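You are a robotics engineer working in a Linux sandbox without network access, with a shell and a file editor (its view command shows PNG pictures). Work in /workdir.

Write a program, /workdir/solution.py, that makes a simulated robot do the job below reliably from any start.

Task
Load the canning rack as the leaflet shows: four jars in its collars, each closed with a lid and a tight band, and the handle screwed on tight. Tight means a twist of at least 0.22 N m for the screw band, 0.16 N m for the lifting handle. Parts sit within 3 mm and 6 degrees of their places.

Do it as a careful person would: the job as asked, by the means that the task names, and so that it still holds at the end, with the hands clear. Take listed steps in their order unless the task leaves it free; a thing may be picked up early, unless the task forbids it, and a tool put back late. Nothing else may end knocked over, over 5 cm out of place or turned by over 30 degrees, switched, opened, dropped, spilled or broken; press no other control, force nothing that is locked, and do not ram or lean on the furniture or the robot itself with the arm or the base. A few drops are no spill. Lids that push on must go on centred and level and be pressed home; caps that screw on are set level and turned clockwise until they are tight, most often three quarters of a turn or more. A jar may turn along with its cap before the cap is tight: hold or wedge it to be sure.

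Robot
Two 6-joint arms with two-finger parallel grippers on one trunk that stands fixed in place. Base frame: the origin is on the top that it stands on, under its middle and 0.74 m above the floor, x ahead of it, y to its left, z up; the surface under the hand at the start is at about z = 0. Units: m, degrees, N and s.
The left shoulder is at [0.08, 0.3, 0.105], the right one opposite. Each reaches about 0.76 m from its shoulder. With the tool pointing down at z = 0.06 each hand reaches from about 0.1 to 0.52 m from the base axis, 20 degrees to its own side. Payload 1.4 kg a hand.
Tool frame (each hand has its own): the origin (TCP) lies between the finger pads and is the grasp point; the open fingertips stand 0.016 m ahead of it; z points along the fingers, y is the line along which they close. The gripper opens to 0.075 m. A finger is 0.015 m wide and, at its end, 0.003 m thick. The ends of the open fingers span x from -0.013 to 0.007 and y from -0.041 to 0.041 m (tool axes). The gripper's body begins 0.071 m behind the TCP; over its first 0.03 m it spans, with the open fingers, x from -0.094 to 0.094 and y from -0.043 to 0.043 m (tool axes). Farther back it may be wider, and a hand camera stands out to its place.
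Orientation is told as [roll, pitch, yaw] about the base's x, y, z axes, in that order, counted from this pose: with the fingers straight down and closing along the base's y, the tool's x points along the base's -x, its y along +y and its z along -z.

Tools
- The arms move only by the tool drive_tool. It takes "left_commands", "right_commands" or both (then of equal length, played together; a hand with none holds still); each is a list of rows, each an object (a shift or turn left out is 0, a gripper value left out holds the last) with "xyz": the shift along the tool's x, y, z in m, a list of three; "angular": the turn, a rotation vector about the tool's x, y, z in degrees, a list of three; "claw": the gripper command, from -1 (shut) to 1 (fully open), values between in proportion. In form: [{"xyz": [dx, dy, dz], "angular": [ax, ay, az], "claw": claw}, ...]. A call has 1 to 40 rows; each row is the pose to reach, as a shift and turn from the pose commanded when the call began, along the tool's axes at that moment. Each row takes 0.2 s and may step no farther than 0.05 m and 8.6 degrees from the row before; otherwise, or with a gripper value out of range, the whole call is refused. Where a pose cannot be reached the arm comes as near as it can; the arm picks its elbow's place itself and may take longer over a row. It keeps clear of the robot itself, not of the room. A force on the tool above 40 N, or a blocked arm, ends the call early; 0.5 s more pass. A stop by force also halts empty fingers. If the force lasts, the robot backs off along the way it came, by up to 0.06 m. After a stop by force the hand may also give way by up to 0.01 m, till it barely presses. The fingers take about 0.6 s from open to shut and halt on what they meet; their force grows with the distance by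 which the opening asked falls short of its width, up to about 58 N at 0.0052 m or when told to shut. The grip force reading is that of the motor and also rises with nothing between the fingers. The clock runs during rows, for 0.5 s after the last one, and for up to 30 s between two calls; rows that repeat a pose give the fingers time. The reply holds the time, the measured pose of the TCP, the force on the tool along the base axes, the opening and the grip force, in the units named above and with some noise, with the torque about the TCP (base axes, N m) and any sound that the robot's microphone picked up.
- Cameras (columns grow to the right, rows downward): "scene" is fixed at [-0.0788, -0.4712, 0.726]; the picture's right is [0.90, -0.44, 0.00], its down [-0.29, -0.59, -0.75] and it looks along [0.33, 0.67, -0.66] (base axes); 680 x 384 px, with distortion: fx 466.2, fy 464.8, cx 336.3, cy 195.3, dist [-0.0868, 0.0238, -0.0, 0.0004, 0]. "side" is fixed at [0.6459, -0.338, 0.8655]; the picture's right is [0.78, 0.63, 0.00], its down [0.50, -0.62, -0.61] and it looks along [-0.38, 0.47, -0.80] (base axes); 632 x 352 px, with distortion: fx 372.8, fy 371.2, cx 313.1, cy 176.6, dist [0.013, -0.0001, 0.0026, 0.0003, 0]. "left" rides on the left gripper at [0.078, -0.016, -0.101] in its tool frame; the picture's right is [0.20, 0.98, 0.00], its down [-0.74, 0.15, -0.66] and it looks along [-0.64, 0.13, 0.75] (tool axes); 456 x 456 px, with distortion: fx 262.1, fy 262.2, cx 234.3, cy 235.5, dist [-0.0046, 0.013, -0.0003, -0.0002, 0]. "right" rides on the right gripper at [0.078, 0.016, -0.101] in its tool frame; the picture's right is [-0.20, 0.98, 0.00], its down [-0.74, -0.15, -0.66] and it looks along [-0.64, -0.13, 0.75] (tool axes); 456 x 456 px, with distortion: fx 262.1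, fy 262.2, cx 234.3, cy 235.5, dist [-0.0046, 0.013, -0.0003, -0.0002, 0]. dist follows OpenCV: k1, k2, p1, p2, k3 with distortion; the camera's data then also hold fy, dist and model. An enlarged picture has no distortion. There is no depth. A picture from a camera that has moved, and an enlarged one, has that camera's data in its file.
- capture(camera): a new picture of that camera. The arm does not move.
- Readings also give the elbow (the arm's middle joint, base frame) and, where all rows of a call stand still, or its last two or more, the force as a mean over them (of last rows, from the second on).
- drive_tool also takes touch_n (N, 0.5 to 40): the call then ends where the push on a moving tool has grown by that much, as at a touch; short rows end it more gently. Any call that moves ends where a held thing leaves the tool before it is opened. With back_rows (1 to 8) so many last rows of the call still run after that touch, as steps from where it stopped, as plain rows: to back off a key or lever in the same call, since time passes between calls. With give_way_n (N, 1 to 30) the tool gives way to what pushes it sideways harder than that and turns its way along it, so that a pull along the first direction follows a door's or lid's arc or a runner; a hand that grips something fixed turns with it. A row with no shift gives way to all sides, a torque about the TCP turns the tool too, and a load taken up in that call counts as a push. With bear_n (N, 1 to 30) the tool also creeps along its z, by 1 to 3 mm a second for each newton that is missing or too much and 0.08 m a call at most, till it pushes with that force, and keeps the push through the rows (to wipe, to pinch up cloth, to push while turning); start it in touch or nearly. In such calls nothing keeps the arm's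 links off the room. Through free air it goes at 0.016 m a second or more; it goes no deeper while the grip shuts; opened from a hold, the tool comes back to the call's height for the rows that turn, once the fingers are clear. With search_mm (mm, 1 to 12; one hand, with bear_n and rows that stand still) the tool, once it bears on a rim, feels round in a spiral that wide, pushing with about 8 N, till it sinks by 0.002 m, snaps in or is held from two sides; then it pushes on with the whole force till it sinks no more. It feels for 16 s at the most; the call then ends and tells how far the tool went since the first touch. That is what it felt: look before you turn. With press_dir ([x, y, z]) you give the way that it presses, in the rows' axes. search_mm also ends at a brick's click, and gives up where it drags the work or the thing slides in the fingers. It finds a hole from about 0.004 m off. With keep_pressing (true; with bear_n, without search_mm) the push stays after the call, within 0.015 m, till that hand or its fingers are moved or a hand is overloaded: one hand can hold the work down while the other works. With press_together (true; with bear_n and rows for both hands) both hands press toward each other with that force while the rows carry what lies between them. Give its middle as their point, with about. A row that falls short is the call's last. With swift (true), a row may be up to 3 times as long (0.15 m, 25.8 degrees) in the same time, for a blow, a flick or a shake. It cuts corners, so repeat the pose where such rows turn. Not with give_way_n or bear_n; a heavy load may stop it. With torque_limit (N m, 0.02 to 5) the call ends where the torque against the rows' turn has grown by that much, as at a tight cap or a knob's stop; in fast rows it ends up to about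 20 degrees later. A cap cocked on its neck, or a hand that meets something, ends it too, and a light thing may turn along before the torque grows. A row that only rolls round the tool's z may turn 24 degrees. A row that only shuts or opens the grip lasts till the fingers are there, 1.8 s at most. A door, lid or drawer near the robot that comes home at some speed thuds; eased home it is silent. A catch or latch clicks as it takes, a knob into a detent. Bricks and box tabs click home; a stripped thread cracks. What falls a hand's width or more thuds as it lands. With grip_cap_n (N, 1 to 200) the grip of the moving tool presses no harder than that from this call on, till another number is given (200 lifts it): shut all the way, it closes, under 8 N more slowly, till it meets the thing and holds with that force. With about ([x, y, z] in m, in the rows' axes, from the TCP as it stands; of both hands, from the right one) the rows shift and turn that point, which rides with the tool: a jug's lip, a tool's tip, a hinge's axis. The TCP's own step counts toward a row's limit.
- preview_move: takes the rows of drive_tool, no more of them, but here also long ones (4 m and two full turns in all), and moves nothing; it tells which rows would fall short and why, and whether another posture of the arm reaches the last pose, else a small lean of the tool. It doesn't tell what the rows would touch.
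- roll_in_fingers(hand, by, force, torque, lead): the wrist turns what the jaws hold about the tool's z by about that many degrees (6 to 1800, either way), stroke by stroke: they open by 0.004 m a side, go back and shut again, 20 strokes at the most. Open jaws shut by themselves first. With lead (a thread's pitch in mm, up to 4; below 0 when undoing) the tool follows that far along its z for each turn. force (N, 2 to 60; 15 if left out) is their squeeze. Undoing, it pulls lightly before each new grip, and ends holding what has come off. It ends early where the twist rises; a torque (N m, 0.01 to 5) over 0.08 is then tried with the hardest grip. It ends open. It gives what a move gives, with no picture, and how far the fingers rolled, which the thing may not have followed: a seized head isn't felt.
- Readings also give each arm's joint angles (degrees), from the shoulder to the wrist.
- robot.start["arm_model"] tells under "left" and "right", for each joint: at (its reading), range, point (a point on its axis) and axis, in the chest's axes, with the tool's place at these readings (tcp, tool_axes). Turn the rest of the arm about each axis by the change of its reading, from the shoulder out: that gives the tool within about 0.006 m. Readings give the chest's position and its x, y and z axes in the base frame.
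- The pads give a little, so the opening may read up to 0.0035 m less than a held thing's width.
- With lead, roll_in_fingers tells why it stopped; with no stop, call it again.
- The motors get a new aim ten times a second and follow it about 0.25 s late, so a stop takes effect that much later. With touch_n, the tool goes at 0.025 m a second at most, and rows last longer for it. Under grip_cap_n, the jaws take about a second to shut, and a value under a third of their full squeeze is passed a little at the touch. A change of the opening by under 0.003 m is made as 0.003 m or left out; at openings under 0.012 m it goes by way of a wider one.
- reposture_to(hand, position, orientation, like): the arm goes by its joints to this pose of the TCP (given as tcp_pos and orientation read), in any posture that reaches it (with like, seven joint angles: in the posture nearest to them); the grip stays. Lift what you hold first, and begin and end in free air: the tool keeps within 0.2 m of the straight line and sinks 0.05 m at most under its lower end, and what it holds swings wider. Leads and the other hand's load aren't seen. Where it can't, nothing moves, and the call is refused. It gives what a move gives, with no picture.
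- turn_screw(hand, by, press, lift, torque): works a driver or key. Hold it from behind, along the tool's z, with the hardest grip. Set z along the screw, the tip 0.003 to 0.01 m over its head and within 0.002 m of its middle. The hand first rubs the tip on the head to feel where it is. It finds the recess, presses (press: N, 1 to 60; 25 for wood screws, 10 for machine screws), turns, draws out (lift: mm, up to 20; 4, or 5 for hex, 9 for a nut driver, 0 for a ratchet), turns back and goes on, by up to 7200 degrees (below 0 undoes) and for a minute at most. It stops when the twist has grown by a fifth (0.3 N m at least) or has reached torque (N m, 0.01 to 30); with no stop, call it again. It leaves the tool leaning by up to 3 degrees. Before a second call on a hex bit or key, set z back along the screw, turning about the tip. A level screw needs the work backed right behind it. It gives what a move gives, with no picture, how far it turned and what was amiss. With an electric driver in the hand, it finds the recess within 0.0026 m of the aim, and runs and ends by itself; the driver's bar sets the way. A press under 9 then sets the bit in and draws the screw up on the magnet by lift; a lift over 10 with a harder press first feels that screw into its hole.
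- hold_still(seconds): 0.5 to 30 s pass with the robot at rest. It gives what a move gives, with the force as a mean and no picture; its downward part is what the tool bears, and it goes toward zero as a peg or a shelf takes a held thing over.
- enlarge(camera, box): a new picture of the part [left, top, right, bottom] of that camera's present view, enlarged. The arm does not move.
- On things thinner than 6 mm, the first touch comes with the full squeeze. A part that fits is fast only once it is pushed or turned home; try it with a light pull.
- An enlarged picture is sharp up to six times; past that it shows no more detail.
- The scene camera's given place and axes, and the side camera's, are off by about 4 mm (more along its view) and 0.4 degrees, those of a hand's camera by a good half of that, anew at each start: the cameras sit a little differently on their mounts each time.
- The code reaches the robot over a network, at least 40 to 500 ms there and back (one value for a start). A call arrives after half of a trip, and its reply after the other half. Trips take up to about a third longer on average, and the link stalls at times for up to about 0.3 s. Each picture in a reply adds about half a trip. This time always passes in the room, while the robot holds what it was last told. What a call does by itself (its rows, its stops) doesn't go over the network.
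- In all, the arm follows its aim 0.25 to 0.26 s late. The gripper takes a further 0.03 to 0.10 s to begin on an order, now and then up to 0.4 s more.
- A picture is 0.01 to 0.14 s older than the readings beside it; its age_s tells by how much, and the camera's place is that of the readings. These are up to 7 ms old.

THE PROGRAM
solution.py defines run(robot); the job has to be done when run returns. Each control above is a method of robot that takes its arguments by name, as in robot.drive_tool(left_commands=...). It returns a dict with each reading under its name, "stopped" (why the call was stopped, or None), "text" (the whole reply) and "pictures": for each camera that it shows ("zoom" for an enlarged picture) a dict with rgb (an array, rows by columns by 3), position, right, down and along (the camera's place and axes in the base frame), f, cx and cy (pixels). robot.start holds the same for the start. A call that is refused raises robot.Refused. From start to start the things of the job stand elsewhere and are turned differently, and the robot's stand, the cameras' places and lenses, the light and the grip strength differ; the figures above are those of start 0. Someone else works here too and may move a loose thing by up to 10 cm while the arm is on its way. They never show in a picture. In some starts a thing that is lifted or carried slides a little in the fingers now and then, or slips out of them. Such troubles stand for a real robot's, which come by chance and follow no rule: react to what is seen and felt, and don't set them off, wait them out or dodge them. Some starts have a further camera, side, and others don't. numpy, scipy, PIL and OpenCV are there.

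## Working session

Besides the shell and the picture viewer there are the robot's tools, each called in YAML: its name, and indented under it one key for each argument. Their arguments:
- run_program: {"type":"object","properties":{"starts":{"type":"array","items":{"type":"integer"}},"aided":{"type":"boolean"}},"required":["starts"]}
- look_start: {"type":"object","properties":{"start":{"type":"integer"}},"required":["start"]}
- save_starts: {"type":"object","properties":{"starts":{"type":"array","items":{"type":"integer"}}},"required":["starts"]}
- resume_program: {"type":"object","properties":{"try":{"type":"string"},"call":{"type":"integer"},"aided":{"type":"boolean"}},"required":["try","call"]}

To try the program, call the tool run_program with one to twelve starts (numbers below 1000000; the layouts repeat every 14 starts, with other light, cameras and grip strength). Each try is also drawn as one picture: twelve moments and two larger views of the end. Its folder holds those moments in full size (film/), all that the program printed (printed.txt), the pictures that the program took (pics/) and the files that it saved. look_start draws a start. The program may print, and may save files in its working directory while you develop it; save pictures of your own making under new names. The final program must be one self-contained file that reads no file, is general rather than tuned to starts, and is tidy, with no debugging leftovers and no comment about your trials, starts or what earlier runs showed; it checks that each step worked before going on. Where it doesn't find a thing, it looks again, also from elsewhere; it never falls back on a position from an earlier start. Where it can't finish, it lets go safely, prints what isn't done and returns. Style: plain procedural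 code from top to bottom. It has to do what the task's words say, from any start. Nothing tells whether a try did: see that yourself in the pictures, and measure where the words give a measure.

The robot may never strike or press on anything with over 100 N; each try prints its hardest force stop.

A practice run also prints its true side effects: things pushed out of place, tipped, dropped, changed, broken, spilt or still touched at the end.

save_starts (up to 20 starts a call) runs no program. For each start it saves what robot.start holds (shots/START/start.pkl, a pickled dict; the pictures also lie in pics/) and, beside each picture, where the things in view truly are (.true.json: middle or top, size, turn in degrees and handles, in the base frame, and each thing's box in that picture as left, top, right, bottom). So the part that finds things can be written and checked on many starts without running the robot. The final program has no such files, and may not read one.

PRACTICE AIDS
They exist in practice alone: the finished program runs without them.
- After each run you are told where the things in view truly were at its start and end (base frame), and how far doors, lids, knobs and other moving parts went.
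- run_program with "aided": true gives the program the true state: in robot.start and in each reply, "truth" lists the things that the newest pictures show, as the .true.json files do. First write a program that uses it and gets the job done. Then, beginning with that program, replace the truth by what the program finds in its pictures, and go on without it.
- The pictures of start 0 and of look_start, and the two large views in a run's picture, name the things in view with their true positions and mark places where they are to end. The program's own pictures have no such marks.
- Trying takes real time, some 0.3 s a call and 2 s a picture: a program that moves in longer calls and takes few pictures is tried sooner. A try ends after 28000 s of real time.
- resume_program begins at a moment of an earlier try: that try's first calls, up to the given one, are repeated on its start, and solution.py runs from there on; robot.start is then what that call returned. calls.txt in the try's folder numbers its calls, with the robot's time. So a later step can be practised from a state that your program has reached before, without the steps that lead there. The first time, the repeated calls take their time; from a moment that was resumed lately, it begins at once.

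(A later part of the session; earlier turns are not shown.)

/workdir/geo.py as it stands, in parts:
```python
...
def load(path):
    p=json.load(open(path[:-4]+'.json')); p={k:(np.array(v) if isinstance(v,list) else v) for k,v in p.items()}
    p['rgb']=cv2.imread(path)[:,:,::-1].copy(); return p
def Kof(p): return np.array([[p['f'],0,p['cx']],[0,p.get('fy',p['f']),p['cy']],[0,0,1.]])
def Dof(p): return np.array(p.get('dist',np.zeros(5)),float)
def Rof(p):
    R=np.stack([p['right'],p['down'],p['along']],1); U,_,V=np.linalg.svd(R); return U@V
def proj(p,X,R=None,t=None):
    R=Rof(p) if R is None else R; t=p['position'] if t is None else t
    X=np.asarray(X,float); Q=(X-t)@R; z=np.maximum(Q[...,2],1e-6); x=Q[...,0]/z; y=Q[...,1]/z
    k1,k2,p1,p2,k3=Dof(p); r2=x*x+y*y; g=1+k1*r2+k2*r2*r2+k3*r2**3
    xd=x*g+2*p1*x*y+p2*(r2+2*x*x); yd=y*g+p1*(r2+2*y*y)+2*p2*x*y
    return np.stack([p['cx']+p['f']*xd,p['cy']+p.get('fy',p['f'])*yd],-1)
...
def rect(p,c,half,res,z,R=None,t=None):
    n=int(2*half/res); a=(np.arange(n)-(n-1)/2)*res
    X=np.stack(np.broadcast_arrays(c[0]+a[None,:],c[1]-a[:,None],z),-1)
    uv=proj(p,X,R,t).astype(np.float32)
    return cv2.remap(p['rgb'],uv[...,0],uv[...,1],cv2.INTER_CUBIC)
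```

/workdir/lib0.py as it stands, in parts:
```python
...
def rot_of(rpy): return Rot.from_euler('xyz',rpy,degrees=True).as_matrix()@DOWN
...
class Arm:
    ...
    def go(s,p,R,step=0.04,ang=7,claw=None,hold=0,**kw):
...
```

View /workdir/tmp/a.png

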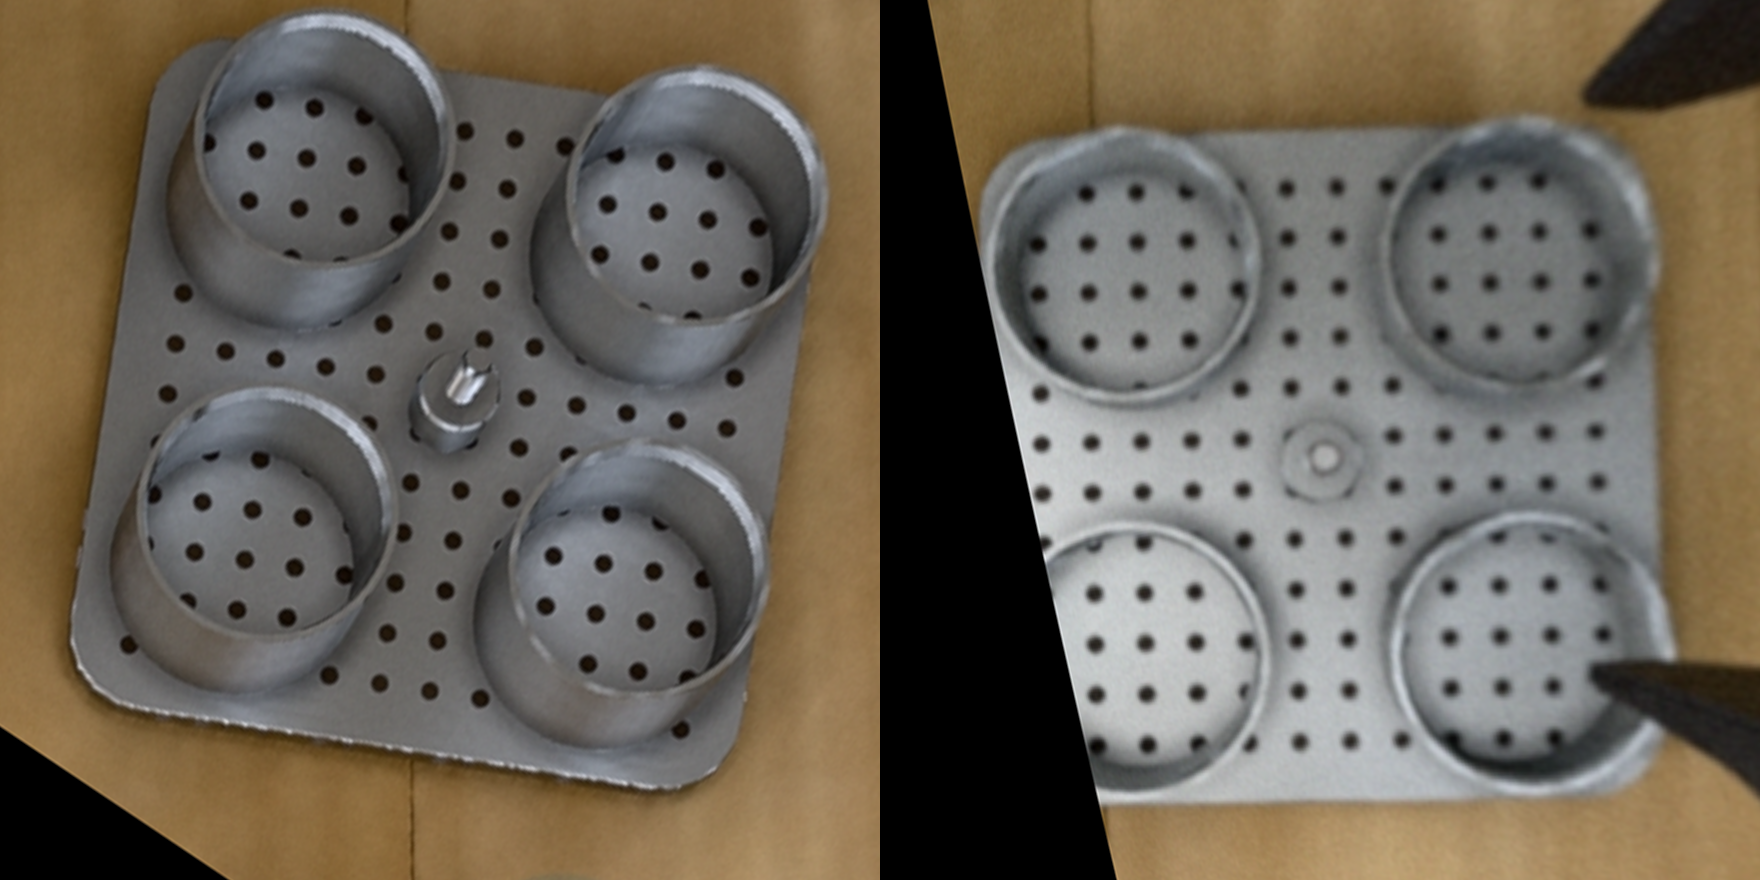

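```bash
cd /workdir; cat > grid0.py <<'EOF'
from geo import *
from scipy import ndimage as ndi
from scipy.spatial import cKDTree
PITCH=0.14/11; ZP=0.004
def holes(p,c,R=None,t=None,half=0.12,res=0.0005):
    im=rect(p,c,half,res,ZP,R,t).astype(np.float32)
    g=np.log(im.mean(2)+8)
    s=0.0016/res
    a=cv2.GaussianBlur(g,(0,0),s*0.7)
    ring=np.stack([ndi.shift(a,(0.0045/res*np.sin(k),0.0045/res*np.cos(k)),order=1,mode='nearest') for k in np.arange(12)*np.pi/6])
    ring.sort(0)
    sc=ring[0]-a
    dog=cv2.GaussianBlur(g,(0,0),s*1.8)-cv2.GaussianBlur(g,(0,0),s*0.9)
    m=(dog==ndi.maximum_filter(dog,9))&(sc>0.3)
    ys,xs=np.nonzero(m); out=[]
    n=im.shape[0]
    for y,x in zip(ys,xs):
        if min(x,y)<10 or max(x,y)>n-11: continue
        w=np.exp(g[y-7:y+8,x-7:x+8]); yy,xx=np.mgrid[-7:8,-7:8]; rr=np.hypot(xx,yy)
        bg=np.exp(ring[3,y,x]); lo=np.exp(a[y,x])
        w=np.clip(((bg+lo)/2+0.25*(bg-lo)-w)/(bg-lo),0,0.5)*(rr<7.2)
        out.append((x+(w*xx).sum()/w.sum(),y+(w*yy).sum()/w.sum()))
    out=np.array(out).reshape(-1,2)
    X=np.c_[c[0]+(out[:,0]-(n-1)/2)*res,c[1]-(out[:,1]-(n-1)/2)*res,np.full(len(out),ZP)]
    return X,proj(p,X,R,t)
def lattice(P):
    tr=cKDTree(P); best=None
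    for s in range(len(P)):
        d,i=tr.query(P[s],5); v=P[i[1:]]-P[s]; ok=np.abs(d[1:]/PITCH-1)<0.22
        if ok.sum()<4: continue
        a=v[0]; cr=a[0]*v[:,1]-a[1]*v[:,0]; b=v[np.argmax(cr)]
        idx=np.round(np.linalg.solve(np.stack([a,b],1),(P-P[s]).T).T); 
        A=np.array([[a[0],b[0],P[s,0]],[a[1],b[1],P[s,1]],[0,0,1]])
        for rad in (1.5,2.5,4,6,9,16,16):
            q=cv2.perspectiveTransform(P[None],np.linalg.inv(A))[0]; idx=np.round(q)
            k=(np.hypot(*(q-idx).T)<(0.2 if rad<9 else 0.1))&(np.hypot(*idx.T)<rad)
            if k.sum()<5: break
            if rad<4 or k.sum()<12:
                M=np.linalg.lstsq(np.c_[idx[k],np.ones(k.sum())],P[k],rcond=None)[0].T; A=np.vstack([M,[0,0,1]])
            else:
                H,_=cv2.findHomography(idx[k],P[k]); 
                if H is None: break
                A=H
        else:
            if best is None or k.sum()>best[0].sum(): best=(k,idx,A)
            if k.sum()>0.7*len(P): break
    return best
def pnp(p,X,uv,R0,t0):
    rv=Rot.from_matrix(R0.T).as_rotvec().reshape(3,1); tv=(-R0.T@t0).reshape(3,1)
    k=np.ones(len(X),bool)
    for _ in range(3):
        ok,rv,tv=cv2.solvePnP(X[k],uv[k],Kof(p),Dof(p),rv.copy(),tv.copy(),True)
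        R=Rot.from_rotvec(rv.ravel()).as_matrix().T; t=-R@tv.ravel()
        e=np.hypot(*(proj(p,X,R,t)-uv).T); k=e<max(2.5*np.median(e),0.1)
    return R,t,np.sqrt((e[k]**2).mean()),k.sum()
def rackpose(p,c,yaw,R=None,t=None):
    """true camera pose given true rack pose"""
    X,uv=holes(p,c,R,t)
    if len(X)<12: return None
    b=lattice(X[:,:2])
    if b is None: return None
    k,idx,A=b; idx=idx[k]; X=X[k]; uv=uv[k]
    M=np.linalg.lstsq(np.c_[idx,np.ones(len(idx))],X[:,:2],rcond=None)[0]
    ang=np.degrees(np.arctan2(M[0,1],M[0,0])); q=np.round((ang-yaw)/90)
    Q=np.round(Rot.from_euler('z',90*q,degrees=True).as_matrix()[:2,:2]); idx=idx@Q.T
    Ry=Rot.from_euler('z',yaw,degrees=True).as_matrix()
    off=np.median((X[:,:2]-c[:2])@Ry[:2,:2]/PITCH-idx,0)
    best=None
    for i in range(-2,3):
        for j in range(-2,3):
            o=np.floor(off)+0.5+(i,j); g=(idx+o)*PITCH
            d=np.hypot(*(np.abs(g)-0.047).T)
            bad=(np.abs(g).max(1)>0.072).sum()+((d>0.0285)&(d<0.034)).sum()+(np.hypot(*g.T)<0.012).sum()+0.3*np.hypot(*(o-off))
            if best is None or bad<best[0]: best=(bad,g)
    W=np.c_[best[1],np.full(len(idx),ZP)]@Ry.T+[c[0],c[1],0]
    return pnp(p,W,uv,Rof(p) if R is None else R,p['position'] if t is None else t)+(best[0],)
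if __name__=='__main__':
    import glob
    for f in sorted(glob.glob('runs/003_start0/pics/*_left.png'))+['runs/003_start0/pics/028_zoom.png']:
        p=load(f); r=rackpose(p,np.array([0.3,0.2]),-90)
        if r is None: print(f,None); continue
        R,t,e,n,bad=r
        print(f[-12:],np.round((t-p['position'])*1000,1),np.round(Rot.from_matrix(R@Rof(p).T).as_rotvec(degrees=True),2),round(e,3),n,round(bad,1))
    p=load('runs/002_start3/pics/006_zoom.png'); R,t,e,n,bad=rackpose(p,np.array([0.252,0.244]),-99)
    print(np.round((t-p['position'])*1000,1),np.round(Rot.from_matrix(R@Rof(p).T).as_rotvec(degrees=True),2),round(e,3),n,round(bad,1))
EOF
python3 grid0.py
```

```text
000_left.png [4.  0.2 3. ] [ 0.79  1.83 -1.07] 0.121 22 0.1
003_left.png [2.  1.  1.6] [ 1.67  1.07 -1.05] 0.148 82 1.2
005_left.png [2.2 2.  1.5] [ 1.6   1.02 -0.88] 0.134 72 1.2
008_left.png [2.4 2.  1.5] [ 1.57  1.04 -0.9 ] 0.155 70 2.1
010_left.png [2.3 2.  1.3] [ 1.6   0.98 -0.87] 0.159 77 1.1
012_left.png [ 0.8  0.5 -1.3] [ 1.5   1.36 -1.14] 0.181 84 2.1
015_left.png [2.4 2.1 1.5] [ 1.64  0.97 -0.8 ] 0.148 72 2.2
017_left.png [4.1 3.  3.3] [ 1.64  0.91 -0.82] 0.146 76 1.2
020_left.png [4.3 2.9 3. ] [ 1.6   0.77 -0.78] 0.144 73 1.2
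022_left.png [2.  1.5 1.4] [ 1.67  1.04 -1.12] 0.153 75 2.1
025_left.png [ 1.3  4.4 -1.9] [ 2.17  1.03 -0.39] 0.158 50 1.2
027_left.png [3.4 0.8 2.2] [ 1.29  0.87 -1.27] 0.119 87 0.1
028_zoom.png [2.6 0.5 1.7] [ 1.34  0.69 -1.29] 0.121 45 1.1
[-5.5 -6.   4.1] [-0.1   0.02 -0.25] 0.078 70 6.2
```

```bash
cd /workdir; cat > kin0.py <<'EOF'
JOINTS=[0,1,3,4,5,6]
class Kin:
    def __init__(s,start,hand):
        m=start['arm_model'][hand]; s.at=np.radians(np.array(m['at'])[JOINTS]); s.rng=np.radians(np.array(m['range'])[JOINTS])
        s.pt=np.array(m['point'])[JOINTS]+start['chest position']; a=np.array(m['axis'])[JOINTS]; s.ax=a/np.linalg.norm(a,axis=1)[:,None]
        s.tcp=np.array(m['tcp'])+start['chest position']; U,_,V=np.linalg.svd(np.array(m['tool_axes']).T); s.R=U@V
    def fk(s,q):
        R=np.eye(3); t=np.zeros(3); P=[];A=[]
        for i in range(6):
            P.append(R@s.pt[i]+t); A.append(R@s.ax[i])
            Ri=cv2.Rodrigues(s.ax[i]*(q[i]-s.at[i]))[0]
            t=R@(s.pt[i]-Ri@s.pt[i])+t; R=R@Ri
        return R@s.tcp+t,R@s.R,np.array(P),np.array(A)
    def ik(s,p,R,q0=None,margin=2):
        q=s.at.copy() if q0 is None else q0.copy(); lo,hi=s.rng.T+np.radians([[margin],[-margin]])
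        for _ in range(60):
            pp,RR,P,A=s.fk(q); e=np.r_[p-pp,0.2*Rot.from_matrix(R@RR.T).as_rotvec()]
            if np.linalg.norm(e)<2e-4: return q
            J=np.vstack([np.cross(A,pp-P).T,0.2*A.T]); d=J.T@np.linalg.solve(J@J.T+1e-5*np.eye(6),e)
            q=np.clip(q+d*min(1,0.4/np.abs(d).max()),lo,hi)
        return None
EOF
cat > exp.py <<'EOF'
def run(robot):
    rng=np.random.default_rng(1); out=[]
    c=np.array([0.286,0.028,0])
    for hand in ('left','right'):
        A=Arm(robot,hand); K=Kin(robot.start,hand); home=(A.p.copy(),A.R.copy()); sg=1 if hand=='left' else -1
        A.go(A.p+[-0.08,0,0.04],A.R)
        n=0
        while n<26:
            yaw=-sg*50+rng.uniform(-100,100); R=Rot.from_euler('z',yaw,degrees=True).as_matrix()@rot_of([rng.uniform(-20,20),rng.uniform(-30,15),0])
            p=c+[rng.uniform(-.1,.1),rng.uniform(-.1,.1),rng.uniform(0.11,0.17)]
            q=K.ik(p,R,margin=5)
            if q is None: continue
            cam=p+R@[0.078,0,-0.101]; v=c-cam; v/=np.linalg.norm(v)
            if v@(R@[-0.34,0,0.94])<np.cos(np.radians(18)): continue
            n+=1
            if n>1:
                mid=Rot.from_matrix([A.R,R]).mean().as_matrix()
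                w=Rot.from_matrix(A.R.T@R).magnitude()
                if w>2: A.go((A.p+p)/2,rot_of([0,0,-sg*50]))
            r=A.go(p,R,hold=2); t=time.time(); pic=robot.capture(camera=hand)['pictures'][hand]; print('cap',round(time.time()-t,1))
            out.append((hand,r,pic))
        A.go(home[0]+[-0.1,0,0.04],home[1])
    pickle.dump((robot.start,out),open('out.pkl','wb'))
EOF
cat lib0.py kin0.py exp.py > solution.py
```

```text
(no output)
```

run_program:
  starts: [13,27]

```text
start 13: the program ran to its end; ended at 192 s after 116 calls; force stops 0; side effects: none; picture: runs/004_start13/film.png
truly, at the start (base frame, m): canning rack middle [0.286, 0.028, 0.012], turned -83.0 degrees; currant jelly jar middle [0.399, 0.19, 0.032], turned 34.0 degrees; sealing lid middle [0.32, 0.37, 0.026], turned -61.0 degrees; currant jelly jar middle [0.333, -0.175, 0.032], turned -171.0 degrees; sealing lid middle [0.36, 0.296, 0.026], turned -61.0 degrees; currant jelly jar middle [0.31, -0.47, 0.032], turned 0.0 degrees; sealing lid middle [0.253, -0.304, 0.026], turned -90.0 degrees; currant jelly jar middle [0.437, 0.07, 0.032], turned 55.0 degrees; sealing lid middle [0.253, -0.388, 0.026], turned -90.0 degrees; lifting handle middle [0.343, -0.305, 0.013], turned -106.0 degrees; screw band middle [0.517, 0.264, 0.007], turned -177.0 degrees; screw band middle [0.138, 0.141, 0.007], turned 13.0 degrees; screw band middle [0.099, -0.13, 0.007], turned 6.0 degrees; screw band middle [0.452, -0.055, 0.007], turned -61.0 degrees; lid stand middle [0.34, 0.333, 0.012], turned -61.0 degrees; handle stand middle [0.44, -0.165, 0.011], turned -90.0 degrees
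truly, at the end (base frame, m): canning rack middle [0.286, 0.028, 0.012], turned -83.0 degrees; currant jelly jar middle [0.399, 0.19, 0.032], turned 34.0 degrees; sealing lid middle [0.32, 0.37, 0.026], turned -61.0 degrees; currant jelly jar middle [0.333, -0.175, 0.032], turned -171.0 degrees; sealing lid middle [0.36, 0.296, 0.026], turned -61.0 degrees; currant jelly jar middle [0.31, -0.47, 0.032], turned 0.0 degrees; sealing lid middle [0.253, -0.304, 0.026], turned -90.0 degrees; currant jelly jar middle [0.437, 0.07, 0.032], turned 55.0 degrees; sealing lid middle [0.253, -0.388, 0.026], turned -90.0 degrees; lifting handle middle [0.343, -0.305, 0.013], turned -106.0 degrees; screw band middle [0.517, 0.264, 0.007], turned -177.0 degrees; screw band middle [0.138, 0.141, 0.007], turned 13.0 degrees; screw band middle [0.099, -0.13, 0.007], turned 6.0 degrees; screw band middle [0.452, -0.055, 0.007], turned -61.0 degrees; lid stand middle [0.34, 0.333, 0.012], turned -61.0 degrees; lid stand middle [0.253, -0.346, 0.012], turned -90.0 degrees
one [] t 132.9 1.8
cap 1.1
right go [0.2308 0.0216 0.1101] [-4.4 -0.4 60.6] err [ 0.  -0.5  1.1] [ 0.2 -0.2 -0.1] F [-0.5, -1.7, -1.2] None [] t 135.3 2.0
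cap 1.2
right go [0.2002 0.0554 0.1477] [-12.6 -25.9  60.3] err [-0.3  0.2  0.4] [-0.   0.2  0.2] F [0.7, 1.9, 0.7] None [] t 137.5 1.5
cap 1.7
right go [ 0.2095 -0.0246  0.1135] [ -1.2 -14.4  -4.3] err [0.1 0.8 1.7] [ 0.1 -0.2  0.2] F [1.1, 1.2, 0.8] None [] t 140.5 2.4
cap 1.2
right go [ 0.3176 -0.0427  0.1235] [ 14.6 -26.8  56.8] err [-0.7 -0.8  0.5] [-0.  -0.3 -0.2] F [-2.0, -1.0, -1.2] None [] t 143.9 2.8
cap 1.3
right go [0.1976 0.0299 0.1474] [-17.1   2.9 120.8] err [-0.8 -0.  -0.4] [0.1 0.1 0.1] F [-0.1, -1.8, -1.2] None [] t 147.4 2.7
cap 1.7
right go [0.2394 0.003  0.1516] [ 0.  0. 50.] err [-3.   0.  -1.8] [ 0.1 -1.1  3.5] F [-1.8, -2.9, -2.6] None [] t 150.4 2.3
right go [ 0.2811 -0.0239  0.1558] [ 12.1 -20.1 -20.6] err [-1.3  2.4 -1.5] [-0.  -1.   3.5] F [1.8, 1.8, 0.2] None [] t 153.7 2.5
cap 1.2
right go [ 0.2601 -0.0455  0.1621] [ 12.9 -11.8  30.3] err [ 0.5  1.5 -2.3] [-0.  -1.1  3. ] F [-0.7, -1.3, -1.6] None [] t 156.6 2.3
cap 1.6
right go [ 0.2976 -0.0513  0.1681] [-12.4   7.  107.9] err [-0.8  4.1 -1.5] [-0.  -0.7  3.1] F [0.5, 2.1, 0.5] None [] t 160.3 3.2
cap 1.3
right go [ 0.2898 -0.0467  0.1103] [ -1.8 -29.6  64.5] err [ 0.9  2.8 -1.5] [-0.4 -1.1  3.4] F [0.4, 1.1, 1.1] None [] t 163.2 2.3
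cap 1.2
right go [ 0.2664 -0.0492  0.1439] [ 18.4 -21.    6.4] err [ 0.   2.6 -2.7] [ 0.2 -1.   3.4] F [-0.9, 0.3, -1.1] None [] t 166.2 2.2
cap 1.7
right go [ 0.247  -0.0371  0.138 ] [-16.5 -18.4 127.1] err [ 0.2  0.9 -1. ] [ 0.2 -1.3  3.1] F [0.9, 0.4, -0.1] None [] t 170.8 3.4
cap 1.4
right go [ 0.3123 -0.0308  0.1301] [ 19.2 -23.3  37.1] err [-0.9  4.3 -0.5] [-0.  -1.1  3.2] F [-0.5, 0.0, 1.0] None [] t 174.6 2.7
cap 1.2
right go [0.2522 0.0351 0.1377] [13.  -3.9  9.5] err [-5.8  1.9 -2.3] [ 0.3 -0.7  3.5] F [-0.1, -2.1, -0.3] None [] t 177.0 1.7
cap 1.7
right go [ 0.2777 -0.0554  0.1109] [-10.5 -13.2  58.8] err [ 0.9  2.9 -2.1] [-0.  -0.8  3.2] F [1.5, 0.8, -0.4] None [] t 179.9 1.9
cap 1.2
right go [0.2855 0.0337 0.1106] [ 12.4 -25.1  -2.7] err [-3.9  2.7 -0.7] [-0.1 -0.8  3.5] F [-1.2, -0.7, -1.2] None [] t 183.0 2.2
cap 1.3
right go [0.2182 0.0078 0.1372] [ -5.7  -9.4 112.2] err [-2.3  0.4 -2. ] [ 0.3 -1.1  3.1] F [-0.1, -0.7, 0.1] None [] t 187.4 3.1
cap 1.6
right go [ 0.2979 -0.2979  0.1707] [ 0.1  0.  -0.1] err [14.5  3.4 -1.3] [ 0.1 -1.2  3.5] F [1.8, -0.3, 1.9] None [] t 191.7 3.1

start 27: the program ran to its end; ended at 184 s after 116 calls; force stops 0; side effects: none; picture: runs/004_start27/film.png
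truly, at the start (base frame, m): canning rack middle [0.286, 0.028, 0.012], turned -83.0 degrees; currant jelly jar middle [0.399, 0.19, 0.032], turned 34.0 degrees; sealing lid middle [0.32, 0.37, 0.026], turned -61.0 degrees; currant jelly jar middle [0.333, -0.175, 0.032], turned -171.0 degrees; sealing lid middle [0.36, 0.296, 0.026], turned -61.0 degrees; currant jelly jar middle [0.31, -0.47, 0.032], turned 0.0 degrees; sealing lid middle [0.253, -0.304, 0.026], turned -90.0 degrees; currant jelly jar middle [0.437, 0.07, 0.032], turned 55.0 degrees; sealing lid middle [0.253, -0.388, 0.026], turned -90.0 degrees; lifting handle middle [0.343, -0.305, 0.013], turned -106.0 degrees; screw band middle [0.517, 0.264, 0.007], turned -177.0 degrees; screw band middle [0.138, 0.141, 0.007], turned 13.0 degrees; screw band middle [0.099, -0.13, 0.007], turned 6.0 degrees; screw band middle [0.452, -0.055, 0.007], turned -61.0 degrees; lid stand middle [0.34, 0.333, 0.012], turned -61.0 degrees; handle stand middle [0.44, -0.165, 0.011], turned -90.0 degrees
truly, at the end (base frame, m): canning rack middle [0.286, 0.028, 0.012], turned -83.0 degrees; currant jelly jar middle [0.399, 0.19, 0.032], turned 34.0 degrees; sealing lid middle [0.32, 0.37, 0.026], turned -61.0 degrees; currant jelly jar middle [0.333, -0.175, 0.032], turned -171.0 degrees; sealing lid middle [0.36, 0.296, 0.026], turned -61.0 degrees; currant jelly jar middle [0.31, -0.47, 0.032], turned 0.0 degrees; sealing lid middle [0.253, -0.304, 0.026], turned -90.0 degrees; currant jelly jar middle [0.437, 0.07, 0.032], turned 55.0 degrees; sealing lid middle [0.253, -0.388, 0.026], turned -90.0 degrees; lifting handle middle [0.343, -0.305, 0.013], turned -106.0 degrees; screw band middle [0.517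, 0.264, 0.007], turned -177.0 degrees; screw band middle [0.138, 0.141, 0.007], turned 13.0 degrees; screw band middle [0.099, -0.13, 0.007], turned 6.0 degrees; screw band middle [0.452, -0.055, 0.007], turned -61.0 degrees; lid stand middle [0.34, 0.333, 0.012], turned -61.0 degrees; lid stand middle [0.253, -0.346, 0.012], turned -90.0 degrees
] t 127.6 1.9
cap 1.1
right go [0.2308 0.0216 0.1101] [-4.4 -0.4 60.6] err [ 0.9 -0.8  0.2] [ 0.2 -0.3 -0.2] F [-0.9, -2.2, -1.0] None [] t 129.9 1.7
cap 1.2
right go [0.2002 0.0554 0.1477] [-12.6 -25.9  60.3] err [-0.3 -1.1 -0.4] [-0.2  0.1  0.3] F [-0.8, -3.4, -2.7] None [] t 131.9 1.7
cap 1.5
right go [ 0.2095 -0.0246  0.1135] [ -1.2 -14.4  -4.3] err [ 0.7 -0.6 -0.1] [-0.1 -0.2  0.2] F [0.6, 3.1, 0.2] None [] t 134.8 2.3
cap 1.2
right go [ 0.3176 -0.0427  0.1235] [ 14.6 -26.8  56.8] err [-0.3 -1.2 -0. ] [ 0.2 -0.1 -0.1] F [-2.3, -1.0, -1.0] None [] t 138.1 2.5
cap 1.3
right go [0.1976 0.0299 0.1474] [-17.1   2.9 120.8] err [-0.8  0.2 -0.1] [ 0.2 -0.   0. ] F [0.7, 0.8, 0.6] None [] t 141.4 3.1
cap 1.7
right go [0.2394 0.003  0.1516] [ 0.  0. 50.] err [-0.7 -1.6 -2.4] [ 0.4 -0.3  0.1] F [-2.2, -3.5, -1.6] None [] t 144.3 2.4
right go [ 0.2811 -0.0239  0.1558] [ 12.1 -20.1 -20.6] err [-1.  -0.9 -0.8] [-0.1  0.2  0.5] F [-1.0, -0.4, -0.1] None [] t 147.5 2.6
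cap 1.1
right go [ 0.2601 -0.0455  0.1621] [ 12.9 -11.8  30.3] err [ 0.5 -0.3 -0.1] [ 0.  -0.1 -0.1] F [-2.1, 0.0, -0.5] None [] t 150.3 2.0
cap 1.5
right go [ 0.2976 -0.0513  0.1681] [-12.4   7.  107.9] err [-0.8 -1.  -0.8] [ 0.   0.4 -0.4] F [1.3, 1.6, 1.8] None [] t 153.8 3.0
cap 1.1
right go [ 0.2898 -0.0467  0.1103] [ -1.8 -29.6  64.5] err [-0.2 -0.7 -0.4] [-0.  -0.3  0.3] F [0.9, 1.2, 0.4] None [] t 156.7 2.8
cap 1.1
right go [ 0.2664 -0.0492  0.1439] [ 18.4 -21.    6.4] err [-0.1  0.4 -0.4] [-0.1  0.1  0.3] F [-1.0, 0.4, -1.1] None [] t 159.5 2.3
cap 1.8
right go [ 0.247  -0.0371  0.138 ] [-16.5 -18.4 127.1] err [ 0.9 -0.4 -0.4] [ 0.2 -0.2 -0.3] F [0.8, 0.5, 0.8] None [] t 163.9 3.4
cap 1.2
right go [ 0.3123 -0.0308  0.1301] [ 19.2 -23.3  37.1] err [-0.5 -0.5 -0.4] [-0.2 -0.2  0.2] F [-0.6, -2.0, 0.1] None [] t 167.6 2.7
cap 1.1
right go [0.2522 0.0351 0.1377] [13.  -3.9  9.5] err [-0.9 -0.3 -0.5] [ 0.2 -0.2  0.3] F [-1.5, -2.2, -1.6] None [] t 169.9 1.8
cap 1.6
right go [ 0.2777 -0.0554  0.1109] [-10.5 -13.2  58.8] err [-0.6 -0.2 -0.6] [-0.1  0.4 -0.1] F [1.7, 1.7, 1.4] None [] t 172.6 2.0
cap 1.2
right go [0.2855 0.0337 0.1106] [ 12.4 -25.1  -2.7] err [-0.4 -0.8 -0.1] [0.1 0.1 0. ] F [0.1, -2.7, -1.2] None [] t 175.6 2.2
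cap 1.1
right go [0.2182 0.0078 0.1372] [ -5.7  -9.4 112.2] err [ 0.  -0.5  0.1] [ 0.1  0.  -0.3] F [0.0, -0.5, -0.2] None [] t 179.9 3.3
cap 1.6
right go [ 0.2979 -0.2979  0.1709] [ 0.1  0.  -0.1] err [ 0.2  0.5 -0.1] [-0.  -0.4  0.1] F [-1.1, -0.3, -2.4] None [] t 184.1 3.0
```

```bash
cd /workdir; grep -n -B1 -A1 "0.2394" runs/004_start13/printed.txt | cut -c1-400; cat > t2.py <<'EOF'
from grid0 import *
exec(open('lib0.py').read()); exec(open('kin0.py').read())
for run in ('004_start13','004_start27'):
    st,out=pickle.load(open(f'runs/{run}/out.pkl','rb')); D=[]
    for hand,r,p in out:
        K=Kin(st,hand); q=np.radians(np.array(r[hand+'_joint angles'])[JOINTS])
        pf,Rf,_,_=K.fk(q); pr=np.array(r[hand+'_tcp_pos']); Rr=rot_of(r[hand+'_orientation'])
        x=rackpose(p,np.array([0.286,0.028]),-83)
        if x is None: print('none'); continue
        R,t,e,n,bad=x
        mount=Rr.T@(p['position']-pr); Rm=Rr.T@Rof(p)
        Rt=R@Rm.T; pt=t-Rt@mount
        print(hand[0],np.round(np.degrees(q)).astype(int),'fk',np.round((pf-pr)*1000,1),'| tcp',np.round((pt-pr)*1000,1),np.round(Rot.from_matrix(Rt@Rr.T).as_rotvec(degrees=True),1),round(e,2),n,round(bad,1))
        D.append(dict(hand=hand,q=q,pr=pr,Rr=Rr,R=R,t=t,Rm=Rm,mount=mount,e=e,n=n,bad=bad))
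    pickle.dump((st,D),open(f'tmp/{run}.pkl','wb'))
EOF
python3 t2.py | head -64
```

```text
92-cap 1.7
93:right go [0.2394 0.003  0.1516] [ 0.  0. 50.] err [-3.   0.  -1.8] [ 0.1 -1.1  3.5] F [-1.8, -2.9, -2.6] None [] t 150.4 2.3
94-right go [ 0.2811 -0.0239  0.1558] [ 12.1 -20.1 -20.6] err [-1.3  2.4 -1.5] [-0.  -1.   3.5] F [1.8, 1.8, 0.2] None [] t 153.7 2.5
l [ 52  -5 105  75  94  67] fk [ 0.2  0.1 -0.3] | tcp [-2.4 -3.5 -3.9] [ 0.2 -3.   0.2] 0.1 74 4.1
l [54 -2 97 82 93 82] fk [-0.1 -0.1 -0.4] | tcp [-1.5 -3.7 -3.8] [ 0.3 -3.1  0.4] 0.07 75 5.2
l [ 43  15  84  75  78 -84] fk [-0.1 -0.1  0.1] | tcp [-0.9 -3.5 -2.1] [ 0.6 -2.6  0.2] 0.08 75 4.2
l [ 42   1 102  58  84  30] fk [ 0.2 -0.1 -0. ] | tcp [-1.7 -3.5 -3.4] [ 0.7 -2.7  0.6] 0.08 76 4.1
l [ 65   4 102  63 106 -46] fk [-0.1 -0.2  0.3] | tcp [-1.1 -3.4 -0.8] [-0.6 -2.6  0.5] 0.09 77 4.2
l [ 33 -10 115  53  72 -37] fk [-0.1 -0.1 -0.2] | tcp [-0.1 -0.9 -2. ] [ 0.7 -2.4  0.9] 0.11 58 4.2
l [28  5 97 71 80 79] fk [0.2 0.1 0.3] | tcp [-1.6 -2.6 -4. ] [ 1.4 -2.6  0.3] 0.09 77 6.1
l [ 56  25  70  81  89 -39] fk [ 0.1 -0.2  0.3] | tcp [-1.1 -3.4 -3.6] [ 0.1 -2.8  0.4] 0.1 80 4.1
l [ 48  21  81  73  78 -66] fk [ 0.1 -0.1 -0.3] | tcp [-1.4 -3.5 -3.5] [ 0.5 -2.7  0.2] 0.11 80 4.1
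l [20 17 83 75 72 38] fk [ 0.3 -0.1 -0.2] | tcp [-1.5 -2.3 -4.8] [ 1.7 -2.2  0.2] 0.09 50 3.1
l [53 22 75 80 81 33] fk [ 0.  -0.  -0.1] | tcp [-3.4 -4.1 -6.6] [ 0.4 -3.1  0.2] 0.1 79 9.1
l [ 43  20  82  81  66 -88] fk [0.3 0.3 0.1] | tcp [-1.  -3.3 -4.8] [ 0.8 -2.7 -0. ] 0.11 67 5.2
l [ 68  -8 113  57 119  28] fk [ 0.  -0.  -0.1] | tcp [-1.8 -3.8 -0.7] [-0.7 -2.8  0.5] 0.08 49 2.2
l [ 54  17  81  83  84 -69] fk [0.1 0.5 0.2] | tcp [-1.4 -4.4 -3.2] [ 0.1 -2.8  0. ] 0.09 84 3.1
l [ 46   7  99  58  92 -21] fk [ 0.3  0.2 -0.1] | tcp [-1.7 -3.3 -1.8] [ 0.2 -2.7  0.4] 0.09 70 4.1
l [ 56 -11 106  75 108  62] fk [-0.2 -0.4 -0.4] | tcp [-1.  -3.6 -1.6] [-0.1 -3.   0.5] 0.09 70 3.2
l [43 24 77 74 75 -3] fk [ 0.1 -0.  -0.1] | tcp [-2.5 -3.5 -5.3] [ 0.8 -2.8  0.2] 0.11 84 4.0
l [38 14 94 69 74 69] fk [-0.5  0.4 -0. ] | tcp [-3.1 -3.  -6.4] [ 1.2 -2.8  0.2] 0.1 92 5.0
l [52 14 88 72 86 67] fk [-0.6  0.  -0.2] | tcp [-3.  -4.2 -5.5] [ 0.5 -3.   0.3] 0.09 79 5.1
l [ 52  -7 104  59  98  50] fk [-0.3  0.2 -0. ] | tcp [-1.9 -4.3 -1.8] [ 0.1 -2.7  0.8] 0.08 74 4.2
l [ 55  14  81  78  88 -51] fk [ 0.1 -0.2  0.3] | tcp [-0.9 -3.1 -2.3] [-0.  -2.7  0.5] 0.09 85 4.2
l [ 38   4  90  76  66 -67] fk [-0.   0.   0.2] | tcp [-0.9 -2.4 -3.4] [ 0.8 -2.6  0.4] 0.08 72 3.2
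l [ 47  16  79  82  76 -76] fk [ 0.1 -0.2  0.1] | tcp [-0.7 -3.1 -3.4] [ 0.4 -2.7  0.3] 0.1 85 3.2
l [ 61   3 102  63 101  69] fk [-0.   0.1 -0.2] | tcp [-1.3 -4.  -3.6] [-0.  -2.9  0.6] 0.09 69 4.1
l [61 10 86 82 96 20] fk [-0.  -0.2  0.2] | tcp [-1.6 -3.8 -4.6] [-0.2 -3.2  0.4] 0.08 75 4.2
l [29 16 86 75 79 44] fk [-0.7 -0.2  0.3] | tcp [-1.1 -1.5 -4.9] [ 1.3 -2.6  0.3] 0.09 73 3.1
r [55  4 96 58 88 51] fk [ 0.2 -0.1  0.1] | tcp [-1.   1.7 -4.1] [ 0.  -0.4 -1.3] 0.09 81 4.1
r [ 62  -5 101  74 104  88] fk [0.2 0.1 0.3] | tcp [-0.9  1.  -4.1] [ 0.2 -0.6 -1.7] 0.09 75 3.0
r [ 62   8  99  62 105  70] fk [-0.   0.   0.3] | tcp [-0.8  0.8 -4.9] [ 0.3 -0.6 -1.4] 0.1 73 4.1
r [ 68  16  89  68 115  32] fk [0.  0.1 0.3] | tcp [ 0.1  1.4 -6. ] [ 0.5 -0.7 -1.6] 0.09 65 4.1
r [50 16 86 58 82 22] fk [-0.1  0.4  0.2] | tcp [ 0.5  1.4 -4.2] [-0.  -0.4 -1.5] 0.09 80 6.0
r [44 18 82 71 90 46] fk [-0.2  0.5 -0. ] | tcp [-0.   1.5 -3.8] [ 0.1 -0.7 -1.4] 0.1 75 5.0
r [54  4 96 67 89  9] fk [ 0.3  0.1 -0.2] | tcp [-0.4  2.1 -4. ] [ 0.1 -0.5 -1.6] 0.09 76 6.0
r [ 54  18  74  72  74 -63] fk [-0.4  0.1 -0.1] | tcp [-3.6  3.6 -4.4] [-0.2 -0.1 -1.3] 0.09 53 4.1
r [ 61  -5 109  60  97  76] fk [-0.4  0.3  0. ] | tcp [-0.1  0.7 -4.7] [ 0.1 -0.5 -1.6] 0.09 73 4.1
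r [ 64  17  79  73 101  42] fk [ 0.3 -0.1 -0.2] | tcp [-0.3  1.8 -5.6] [ 0.2 -0.6 -1.6] 0.08 82 4.1
r [64 30 69 80 94  3] fk [-0.2  0.2  0.1] | tcp [-0.1  2.2 -6.6] [ 0.  -0.7 -1.8] 0.1 82 4.1
r [ 75  13  86  59 108  14] fk [ 0.1 -0.  -0.1] | tcp [-2.3  3.3 -6.3] [ 0.2 -0.3 -1.1] 0.09 65 4.2
r [ 62   8  97  70 104  65] fk [ 0.1  0.  -0.2] | tcp [-0.5  1.3 -5.1] [ 0.2 -0.8 -1.5] 0.1 63 4.0
r [ 37   9  96  53  68 -19] fk [ 0.1 -0.1  0.2] | tcp [-0.5  1.8 -2.2] [ 0.1 -0.2 -1.4] 0.11 70 6.0
r [ 79  16  84  71 104 -44] fk [ 0.3 -0.1 -0.1] | tcp [-4.2  3.3 -7.4] [ 0.  -0.4 -1.4] 0.09 69 4.1
r [ 52   4  94  62 104  65] fk [ 0.2 -0.   0. ] | tcp [-0.9  1.2 -3.7] [ 0.4 -0.5 -1.2] 0.1 58 6.0
r [46  7 89 69 81 12] fk [ 0.4 -0.2  0.1] | tcp [-1.2  2.8 -3.6] [ 0.1 -0.5 -1.4] 0.1 86 5.0
r [ 59  16  80  79 104 -53] fk [ 0.1 -0.4  0.1] | tcp [-2.4  2.5 -5.8] [ 0.4 -0.5 -1.7] 0.07 79 6.0
r [ 47  -1 112  41  82 -19] fk [0.4 0.  0.3] | tcp [-1.2  2.3 -2.9] [ 0.3 -0.2 -1.2] 0.1 60 5.0
r [ 45  -6 109  48  87  33] fk [-0.2  0.2  0.5] | tcp [-1.   1.8 -2.4] [ 0.3 -0.3 -1.2] 0.09 70 5.0
r [ 56  -6 109  54  78 -70] fk [-0.1  0.1 -0.1] | tcp [-2.8  1.9 -3.2] [-0.  -0.  -1.5] 0.07 72 6.1
r [39  9 96 51 71 -1] fk [-0.2  0.1  0.1] | tcp [-0.7  2.1 -2.5] [ 0.1 -0.2 -1.3] 0.09 62 5.0
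r [54 21 78 69 83 41] fk [-0.2 -0.3 -0.3] | tcp [-0.   1.7 -5.5] [-0.2 -0.5 -1.5] 0.09 82 7.0
r [54  8 99 58 99 -8] fk [0.1 0.  0.1] | tcp [-0.8  2.2 -4.3] [ 0.5 -0.5 -1.5] 0.08 64 6.0
r [ 58  12  97  46 104  51] fk [-0.3  0.   0. ] | tcp [ 0.9  0.1 -4. ] [ 0.4 -0.3 -1.3] 0.1 63 5.0
r [ 68  12  88  68  88 -47] fk [-0.2 -0.   0.2] | tcp [-2.6  2.6 -5.6] [-0.1 -0.3 -1.7] 0.09 74 5.1
l [ 53  -5 105  75  93  67] fk [-0.2  0.   0.3] | tcp [ 1.8 -3.3 -2.9] [ 0.2 -2.7  0.4] 0.11 59 2.2
l [54 -2 97 81 93 82] fk [-0.1  0.1 -0.2] | tcp [ 1.6 -3.1 -3.3] [ 0.3 -2.7  0.4] 0.09 63 2.2
l [ 43  15  84  74  78 -84] fk [-0.1  0.2  0.1] | tcp [-3.8 -5.3 -1. ] [ 0.7 -2.7  0.5] 0.14 78 2.1
l [ 42   1 102  59  84  30] fk [0.3 0.1 0.4] | tcp [ 1.8 -4.9 -1.7] [ 0.8 -2.3  0.7] 0.1 74 2.2
l [ 65   4 102  63 107 -46] fk [-0.1  0.1  0.2] | tcp [-3.9 -7.1 -1.2] [-0.6 -2.7  0.6] 0.13 73 2.2
l [ 33 -10 115  53  71 -37] fk [-0.3  0.1  0.3] | tcp [ 0.2 -4.3  0.3] [ 0.9 -2.2  1.1] 0.14 50 2.2
l [28  5 96 71 80 79] fk [-0.1 -0.1  0.2] | tcp [ 1.4 -0.5 -4. ] [ 1.4 -2.3  0.4] 0.12 74 4.2
l [ 55  24  70  81  89 -39] fk [-0.   0.3  0.1] | tcp [-2.2 -7.5 -3. ] [ 0.3 -2.8  0.7] 0.13 76 2.2
l [ 48  21  81  73  78 -66] fk [ 0.2 -0.1  0.2] | tcp [-3.7 -6.6 -2.3] [ 0.7 -2.7  0.4] 0.14 80 2.1
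l [20 17 82 75 71 38] fk [-0.3 -0.4  0.2] | tcp [ 2.6 -1.3 -5. ] [ 1.6 -1.8  0.3] 0.11 47 1.2
l [53 22 74 80 81 33] fk [-0.2 -0.2  0.2] | tcp [-0.5 -6.2 -6.3] [ 0.6 -2.8  0.4] 0.11 68 3.1
l [ 43  20  82  81  66 -88] fk [-0.5  0.3  0.2] | tcp [-4.3 -5.5 -2.9] [ 1.  -2.7  0.1] 0.15 68 2.1Exception ignored on flushing sys.stdout:
BrokenPipeError: [Errno 32] Broken pipe
```

```bash
cd /workdir; python3 t2.py >/dev/null; cat > t3.py <<'EOF'
from grid0 import *
from scipy.optimize import least_squares
exec(open('lib0.py').read()); exec(open('kin0.py').read())
np.set_printoptions(suppress=True,linewidth=200)
def torque(K,q):
    p,R,P,A=K.fk(q)
    pts=[(1,(P[1]+P[2])/2,1.4),(2,(P[2]+P[3])/2,1.0),(3,(P[3]+P[4])/2,0.45),(4,P[5],0.4),(5,P[5]+R@[0,0,0.04],0.7)]
    tau=np.zeros(6)
    for j,c,m in pts:
        for i in range(j+1): tau[i]+=A[i]@np.cross(c-P[i],[0,0,-9.81*m])
    return tau
for run in ('004_start13','004_start27'):
    st,D=pickle.load(open(f'tmp/{run}.pkl','rb'))
    for hand in ('left','right'):
        K=Kin(st,hand); d=[x for x in D if x['hand']==hand]
        for x in d:
            x['q']=K.ik(x['pr'],x['Rr'],x['q'],margin=-5); x['tau']=torque(K,x['q'])
        for mode in ('off','off+comp','off+comp+sign'):
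            def res(v):
                out=[]
                for x in d:
                    q=x['q']+np.radians(v[:6])
                    if 'comp' in mode: q=q+np.radians(v[12:18])*x['tau']
                    if 'sign' in mode: q=q+np.radians(v[18:24])*np.tanh(x['tau']/0.05)
                    p,R,_,_=K.fk(q); p0,R0,_,_=K.fk(x['q']); p=p-p0+x['pr']; R=R@R0.T@x['Rr']
                    t=p+R@(x['mount']+v[6:9]/1000); Rc=R@Rot.from_rotvec(v[9:12],degrees=True).as_matrix()@x['Rm']
                    Rw=Rot.from_euler('z',v[27],degrees=True).as_matrix(); c=np.array([0.286,0.028,0])
                    tt=c+Rw@(x['t']-c)*(1+v[28]/100)+v[24:27]/1000
                    out.append(np.r_[(t-tt)*1000,Rot.from_matrix(Rc@(Rw@x['R']).T).as_rotvec(degrees=True)*3])
                return np.r_[np.ravel(out),v[:6]/3*.3,v[6:9]/2*.3,v[9:12]/.25*.3,v[12:24]/2*.3,v[24:27]/.5*.3,v[27]/.3*.3,v[28]/0.5*.3]
            s=least_squares(res,np.zeros(29)); r=s.fun[:6*len(d)].reshape(-1,6); v=s.x
            print(run,hand,mode,'rms',np.round(np.sqrt((r**2).mean(0))/[1,1,1,3,3,3],2),'\n   off',np.round(v[:6],2),'he',np.round(v[6:12],2),'comp',np.round(v[12:18],2),'sign',np.round(v[18:24],2),'w',np.round(v[24:],2))
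EOF
python3 t3.py
```

```text
004_start13 left off rms [0.48 0.42 0.77 0.13 0.11 0.14] 
   off [ 1.65 -0.29  0.67 -1.89  2.43  0.69] he [ 0.47  0.27  3.68 -0.09 -0.16 -0.03] comp [-0. -0. -0. -0.  0.  0.] sign [ 0.  0.  0.  0.  0. -0.] w [ 2.33 -2.15  0.38 -0.92 -0.8 ]
004_start13 left off+comp rms [0.49 0.43 0.72 0.13 0.11 0.14] 
   off [ 1.64 -0.64  0.83 -1.95  2.44  0.67] he [ 0.51  0.17  3.73 -0.09 -0.16 -0.02] comp [ 0.    0.04 -0.02  0.32 -0.11 -0.  ] sign [ 0.  0. -0.  0.  0. -0.] w [ 2.11 -1.87  0.44 -0.93 -0.76]
004_start13 left off+comp+sign rms [0.48 0.42 0.72 0.13 0.11 0.14] 
   off [ 1.64 -0.45  0.56 -2.04  2.44  0.67] he [ 0.5   0.16  3.74 -0.09 -0.16 -0.02] comp [-0.    0.04 -0.02  0.29  0.03  0.  ] sign [ 0.   -0.2   0.25  0.09 -0.03  0.  ] w [ 2.11 -1.87  0.4  -0.93 -0.76]
004_start13 right off rms [0.66 0.43 0.93 0.18 0.11 0.2 ] 
   off [ 0.47  0.31  0.47 -0.99  0.52  1.14] he [-1.69 -0.66  1.54  0.01 -0.12  0.01] comp [-0.  0. -0. -0.  0. -0.] sign [ 0.  0.  0.  0. -0. -0.] w [ 1.84  2.19  0.62  0.68 -0.19]
004_start13 right off+comp rms [0.66 0.42 0.82 0.17 0.11 0.2 ] 
   off [ 0.47 -0.16  4.12 -1.37  0.52  1.1 ] he [-1.75 -0.67  1.24  0.01 -0.13  0.02] comp [ 0.    0.03 -0.59  0.56  0.01 -0.  ] sign [ 0. -0.  0. -0. -0.  0.] w [ 1.13  1.15  0.86  0.7  -0.28]
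004_start13 right off+comp+sign rms [0.66 0.42 0.82 0.17 0.11 0.2 ] 
   off [ 0.47 -0.11  2.89 -0.8   0.52  1.1 ] he [-1.75 -0.67  1.24  0.01 -0.13  0.02] comp [ 0.    0.03 -0.6   0.58 -0.1  -0.  ] sign [ 0.   -0.05  1.29 -0.58  0.02 -0.  ] w [ 1.12  1.14  0.86  0.7  -0.29]
004_start27 left off rms [0.52 0.42 0.74 0.12 0.11 0.13] 
   off [ 1.63 -0.18  0.48 -1.74  2.39  0.94] he [-3.82 -0.47  3.13 -0.15  0.08  0.02] comp [ 0.  0.  0. -0. -0. -0.] sign [-0. -0. -0.  0. -0.  0.] w [ 2.49 -2.34  0.71 -0.92 -0.85]
004_start27 left off+comp rms [0.52 0.42 0.71 0.12 0.1  0.13] 
   off [ 1.62 -0.42  0.56 -1.77  2.38  0.93] he [-3.79 -0.54  3.32 -0.15  0.07  0.03] comp [ 0.    0.03 -0.01  0.28  0.07  0.  ] sign [-0. -0.  0.  0. -0.  0.] w [ 2.33 -2.14  0.72 -0.92 -0.82]
004_start27 left off+comp+sign rms [0.52 0.42 0.72 0.12 0.1  0.13] 
   off [ 1.62 -0.29  0.4  -1.82  2.38  0.93] he [-3.79 -0.55  3.32 -0.15  0.07  0.03] comp [ 0.    0.03 -0.01  0.27  0.01 -0.  ] sign [-0.   -0.13  0.18  0.05  0.01  0.01] w [ 2.33 -2.14  0.7  -0.92 -0.82]
004_start27 right off rms [0.66 0.44 0.91 0.17 0.12 0.19] 
   off [ 0.66  0.31  0.51 -0.99  0.47  1.09] he [ 0.11 -0.57 -5.19 -0.15 -0.05  0.04] comp [ 0.  0. -0. -0.  0. -0.] sign [ 0. -0.  0.  0. -0. -0.] w [ 2.12  2.46  0.63  0.87 -0.29]
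004_start27 right off+comp rms [0.67 0.43 0.81 0.17 0.11 0.19] 
   off [ 0.66 -0.18  3.81 -1.32  0.47  1.08] he [ 0.06 -0.62 -5.34 -0.15 -0.06  0.04] comp [-0.    0.04 -0.54  0.56  0.09 -0.  ] sign [ 0.  0. -0.  0. -0.  0.] w [ 1.44  1.46  0.86  0.89 -0.38]
004_start27 right off+comp+sign rms [0.67 0.43 0.81 0.17 0.11 0.19] 
   off [ 0.66 -0.12  2.67 -1.4   0.46  1.08] he [ 0.05 -0.62 -5.34 -0.15 -0.06  0.04] comp [-0.    0.03 -0.55  0.57 -0.3   0.  ] sign [-0.   -0.05  1.19  0.07  0.06 -0.  ] w [ 1.43  1.45  0.86  0.89 -0.38]
```

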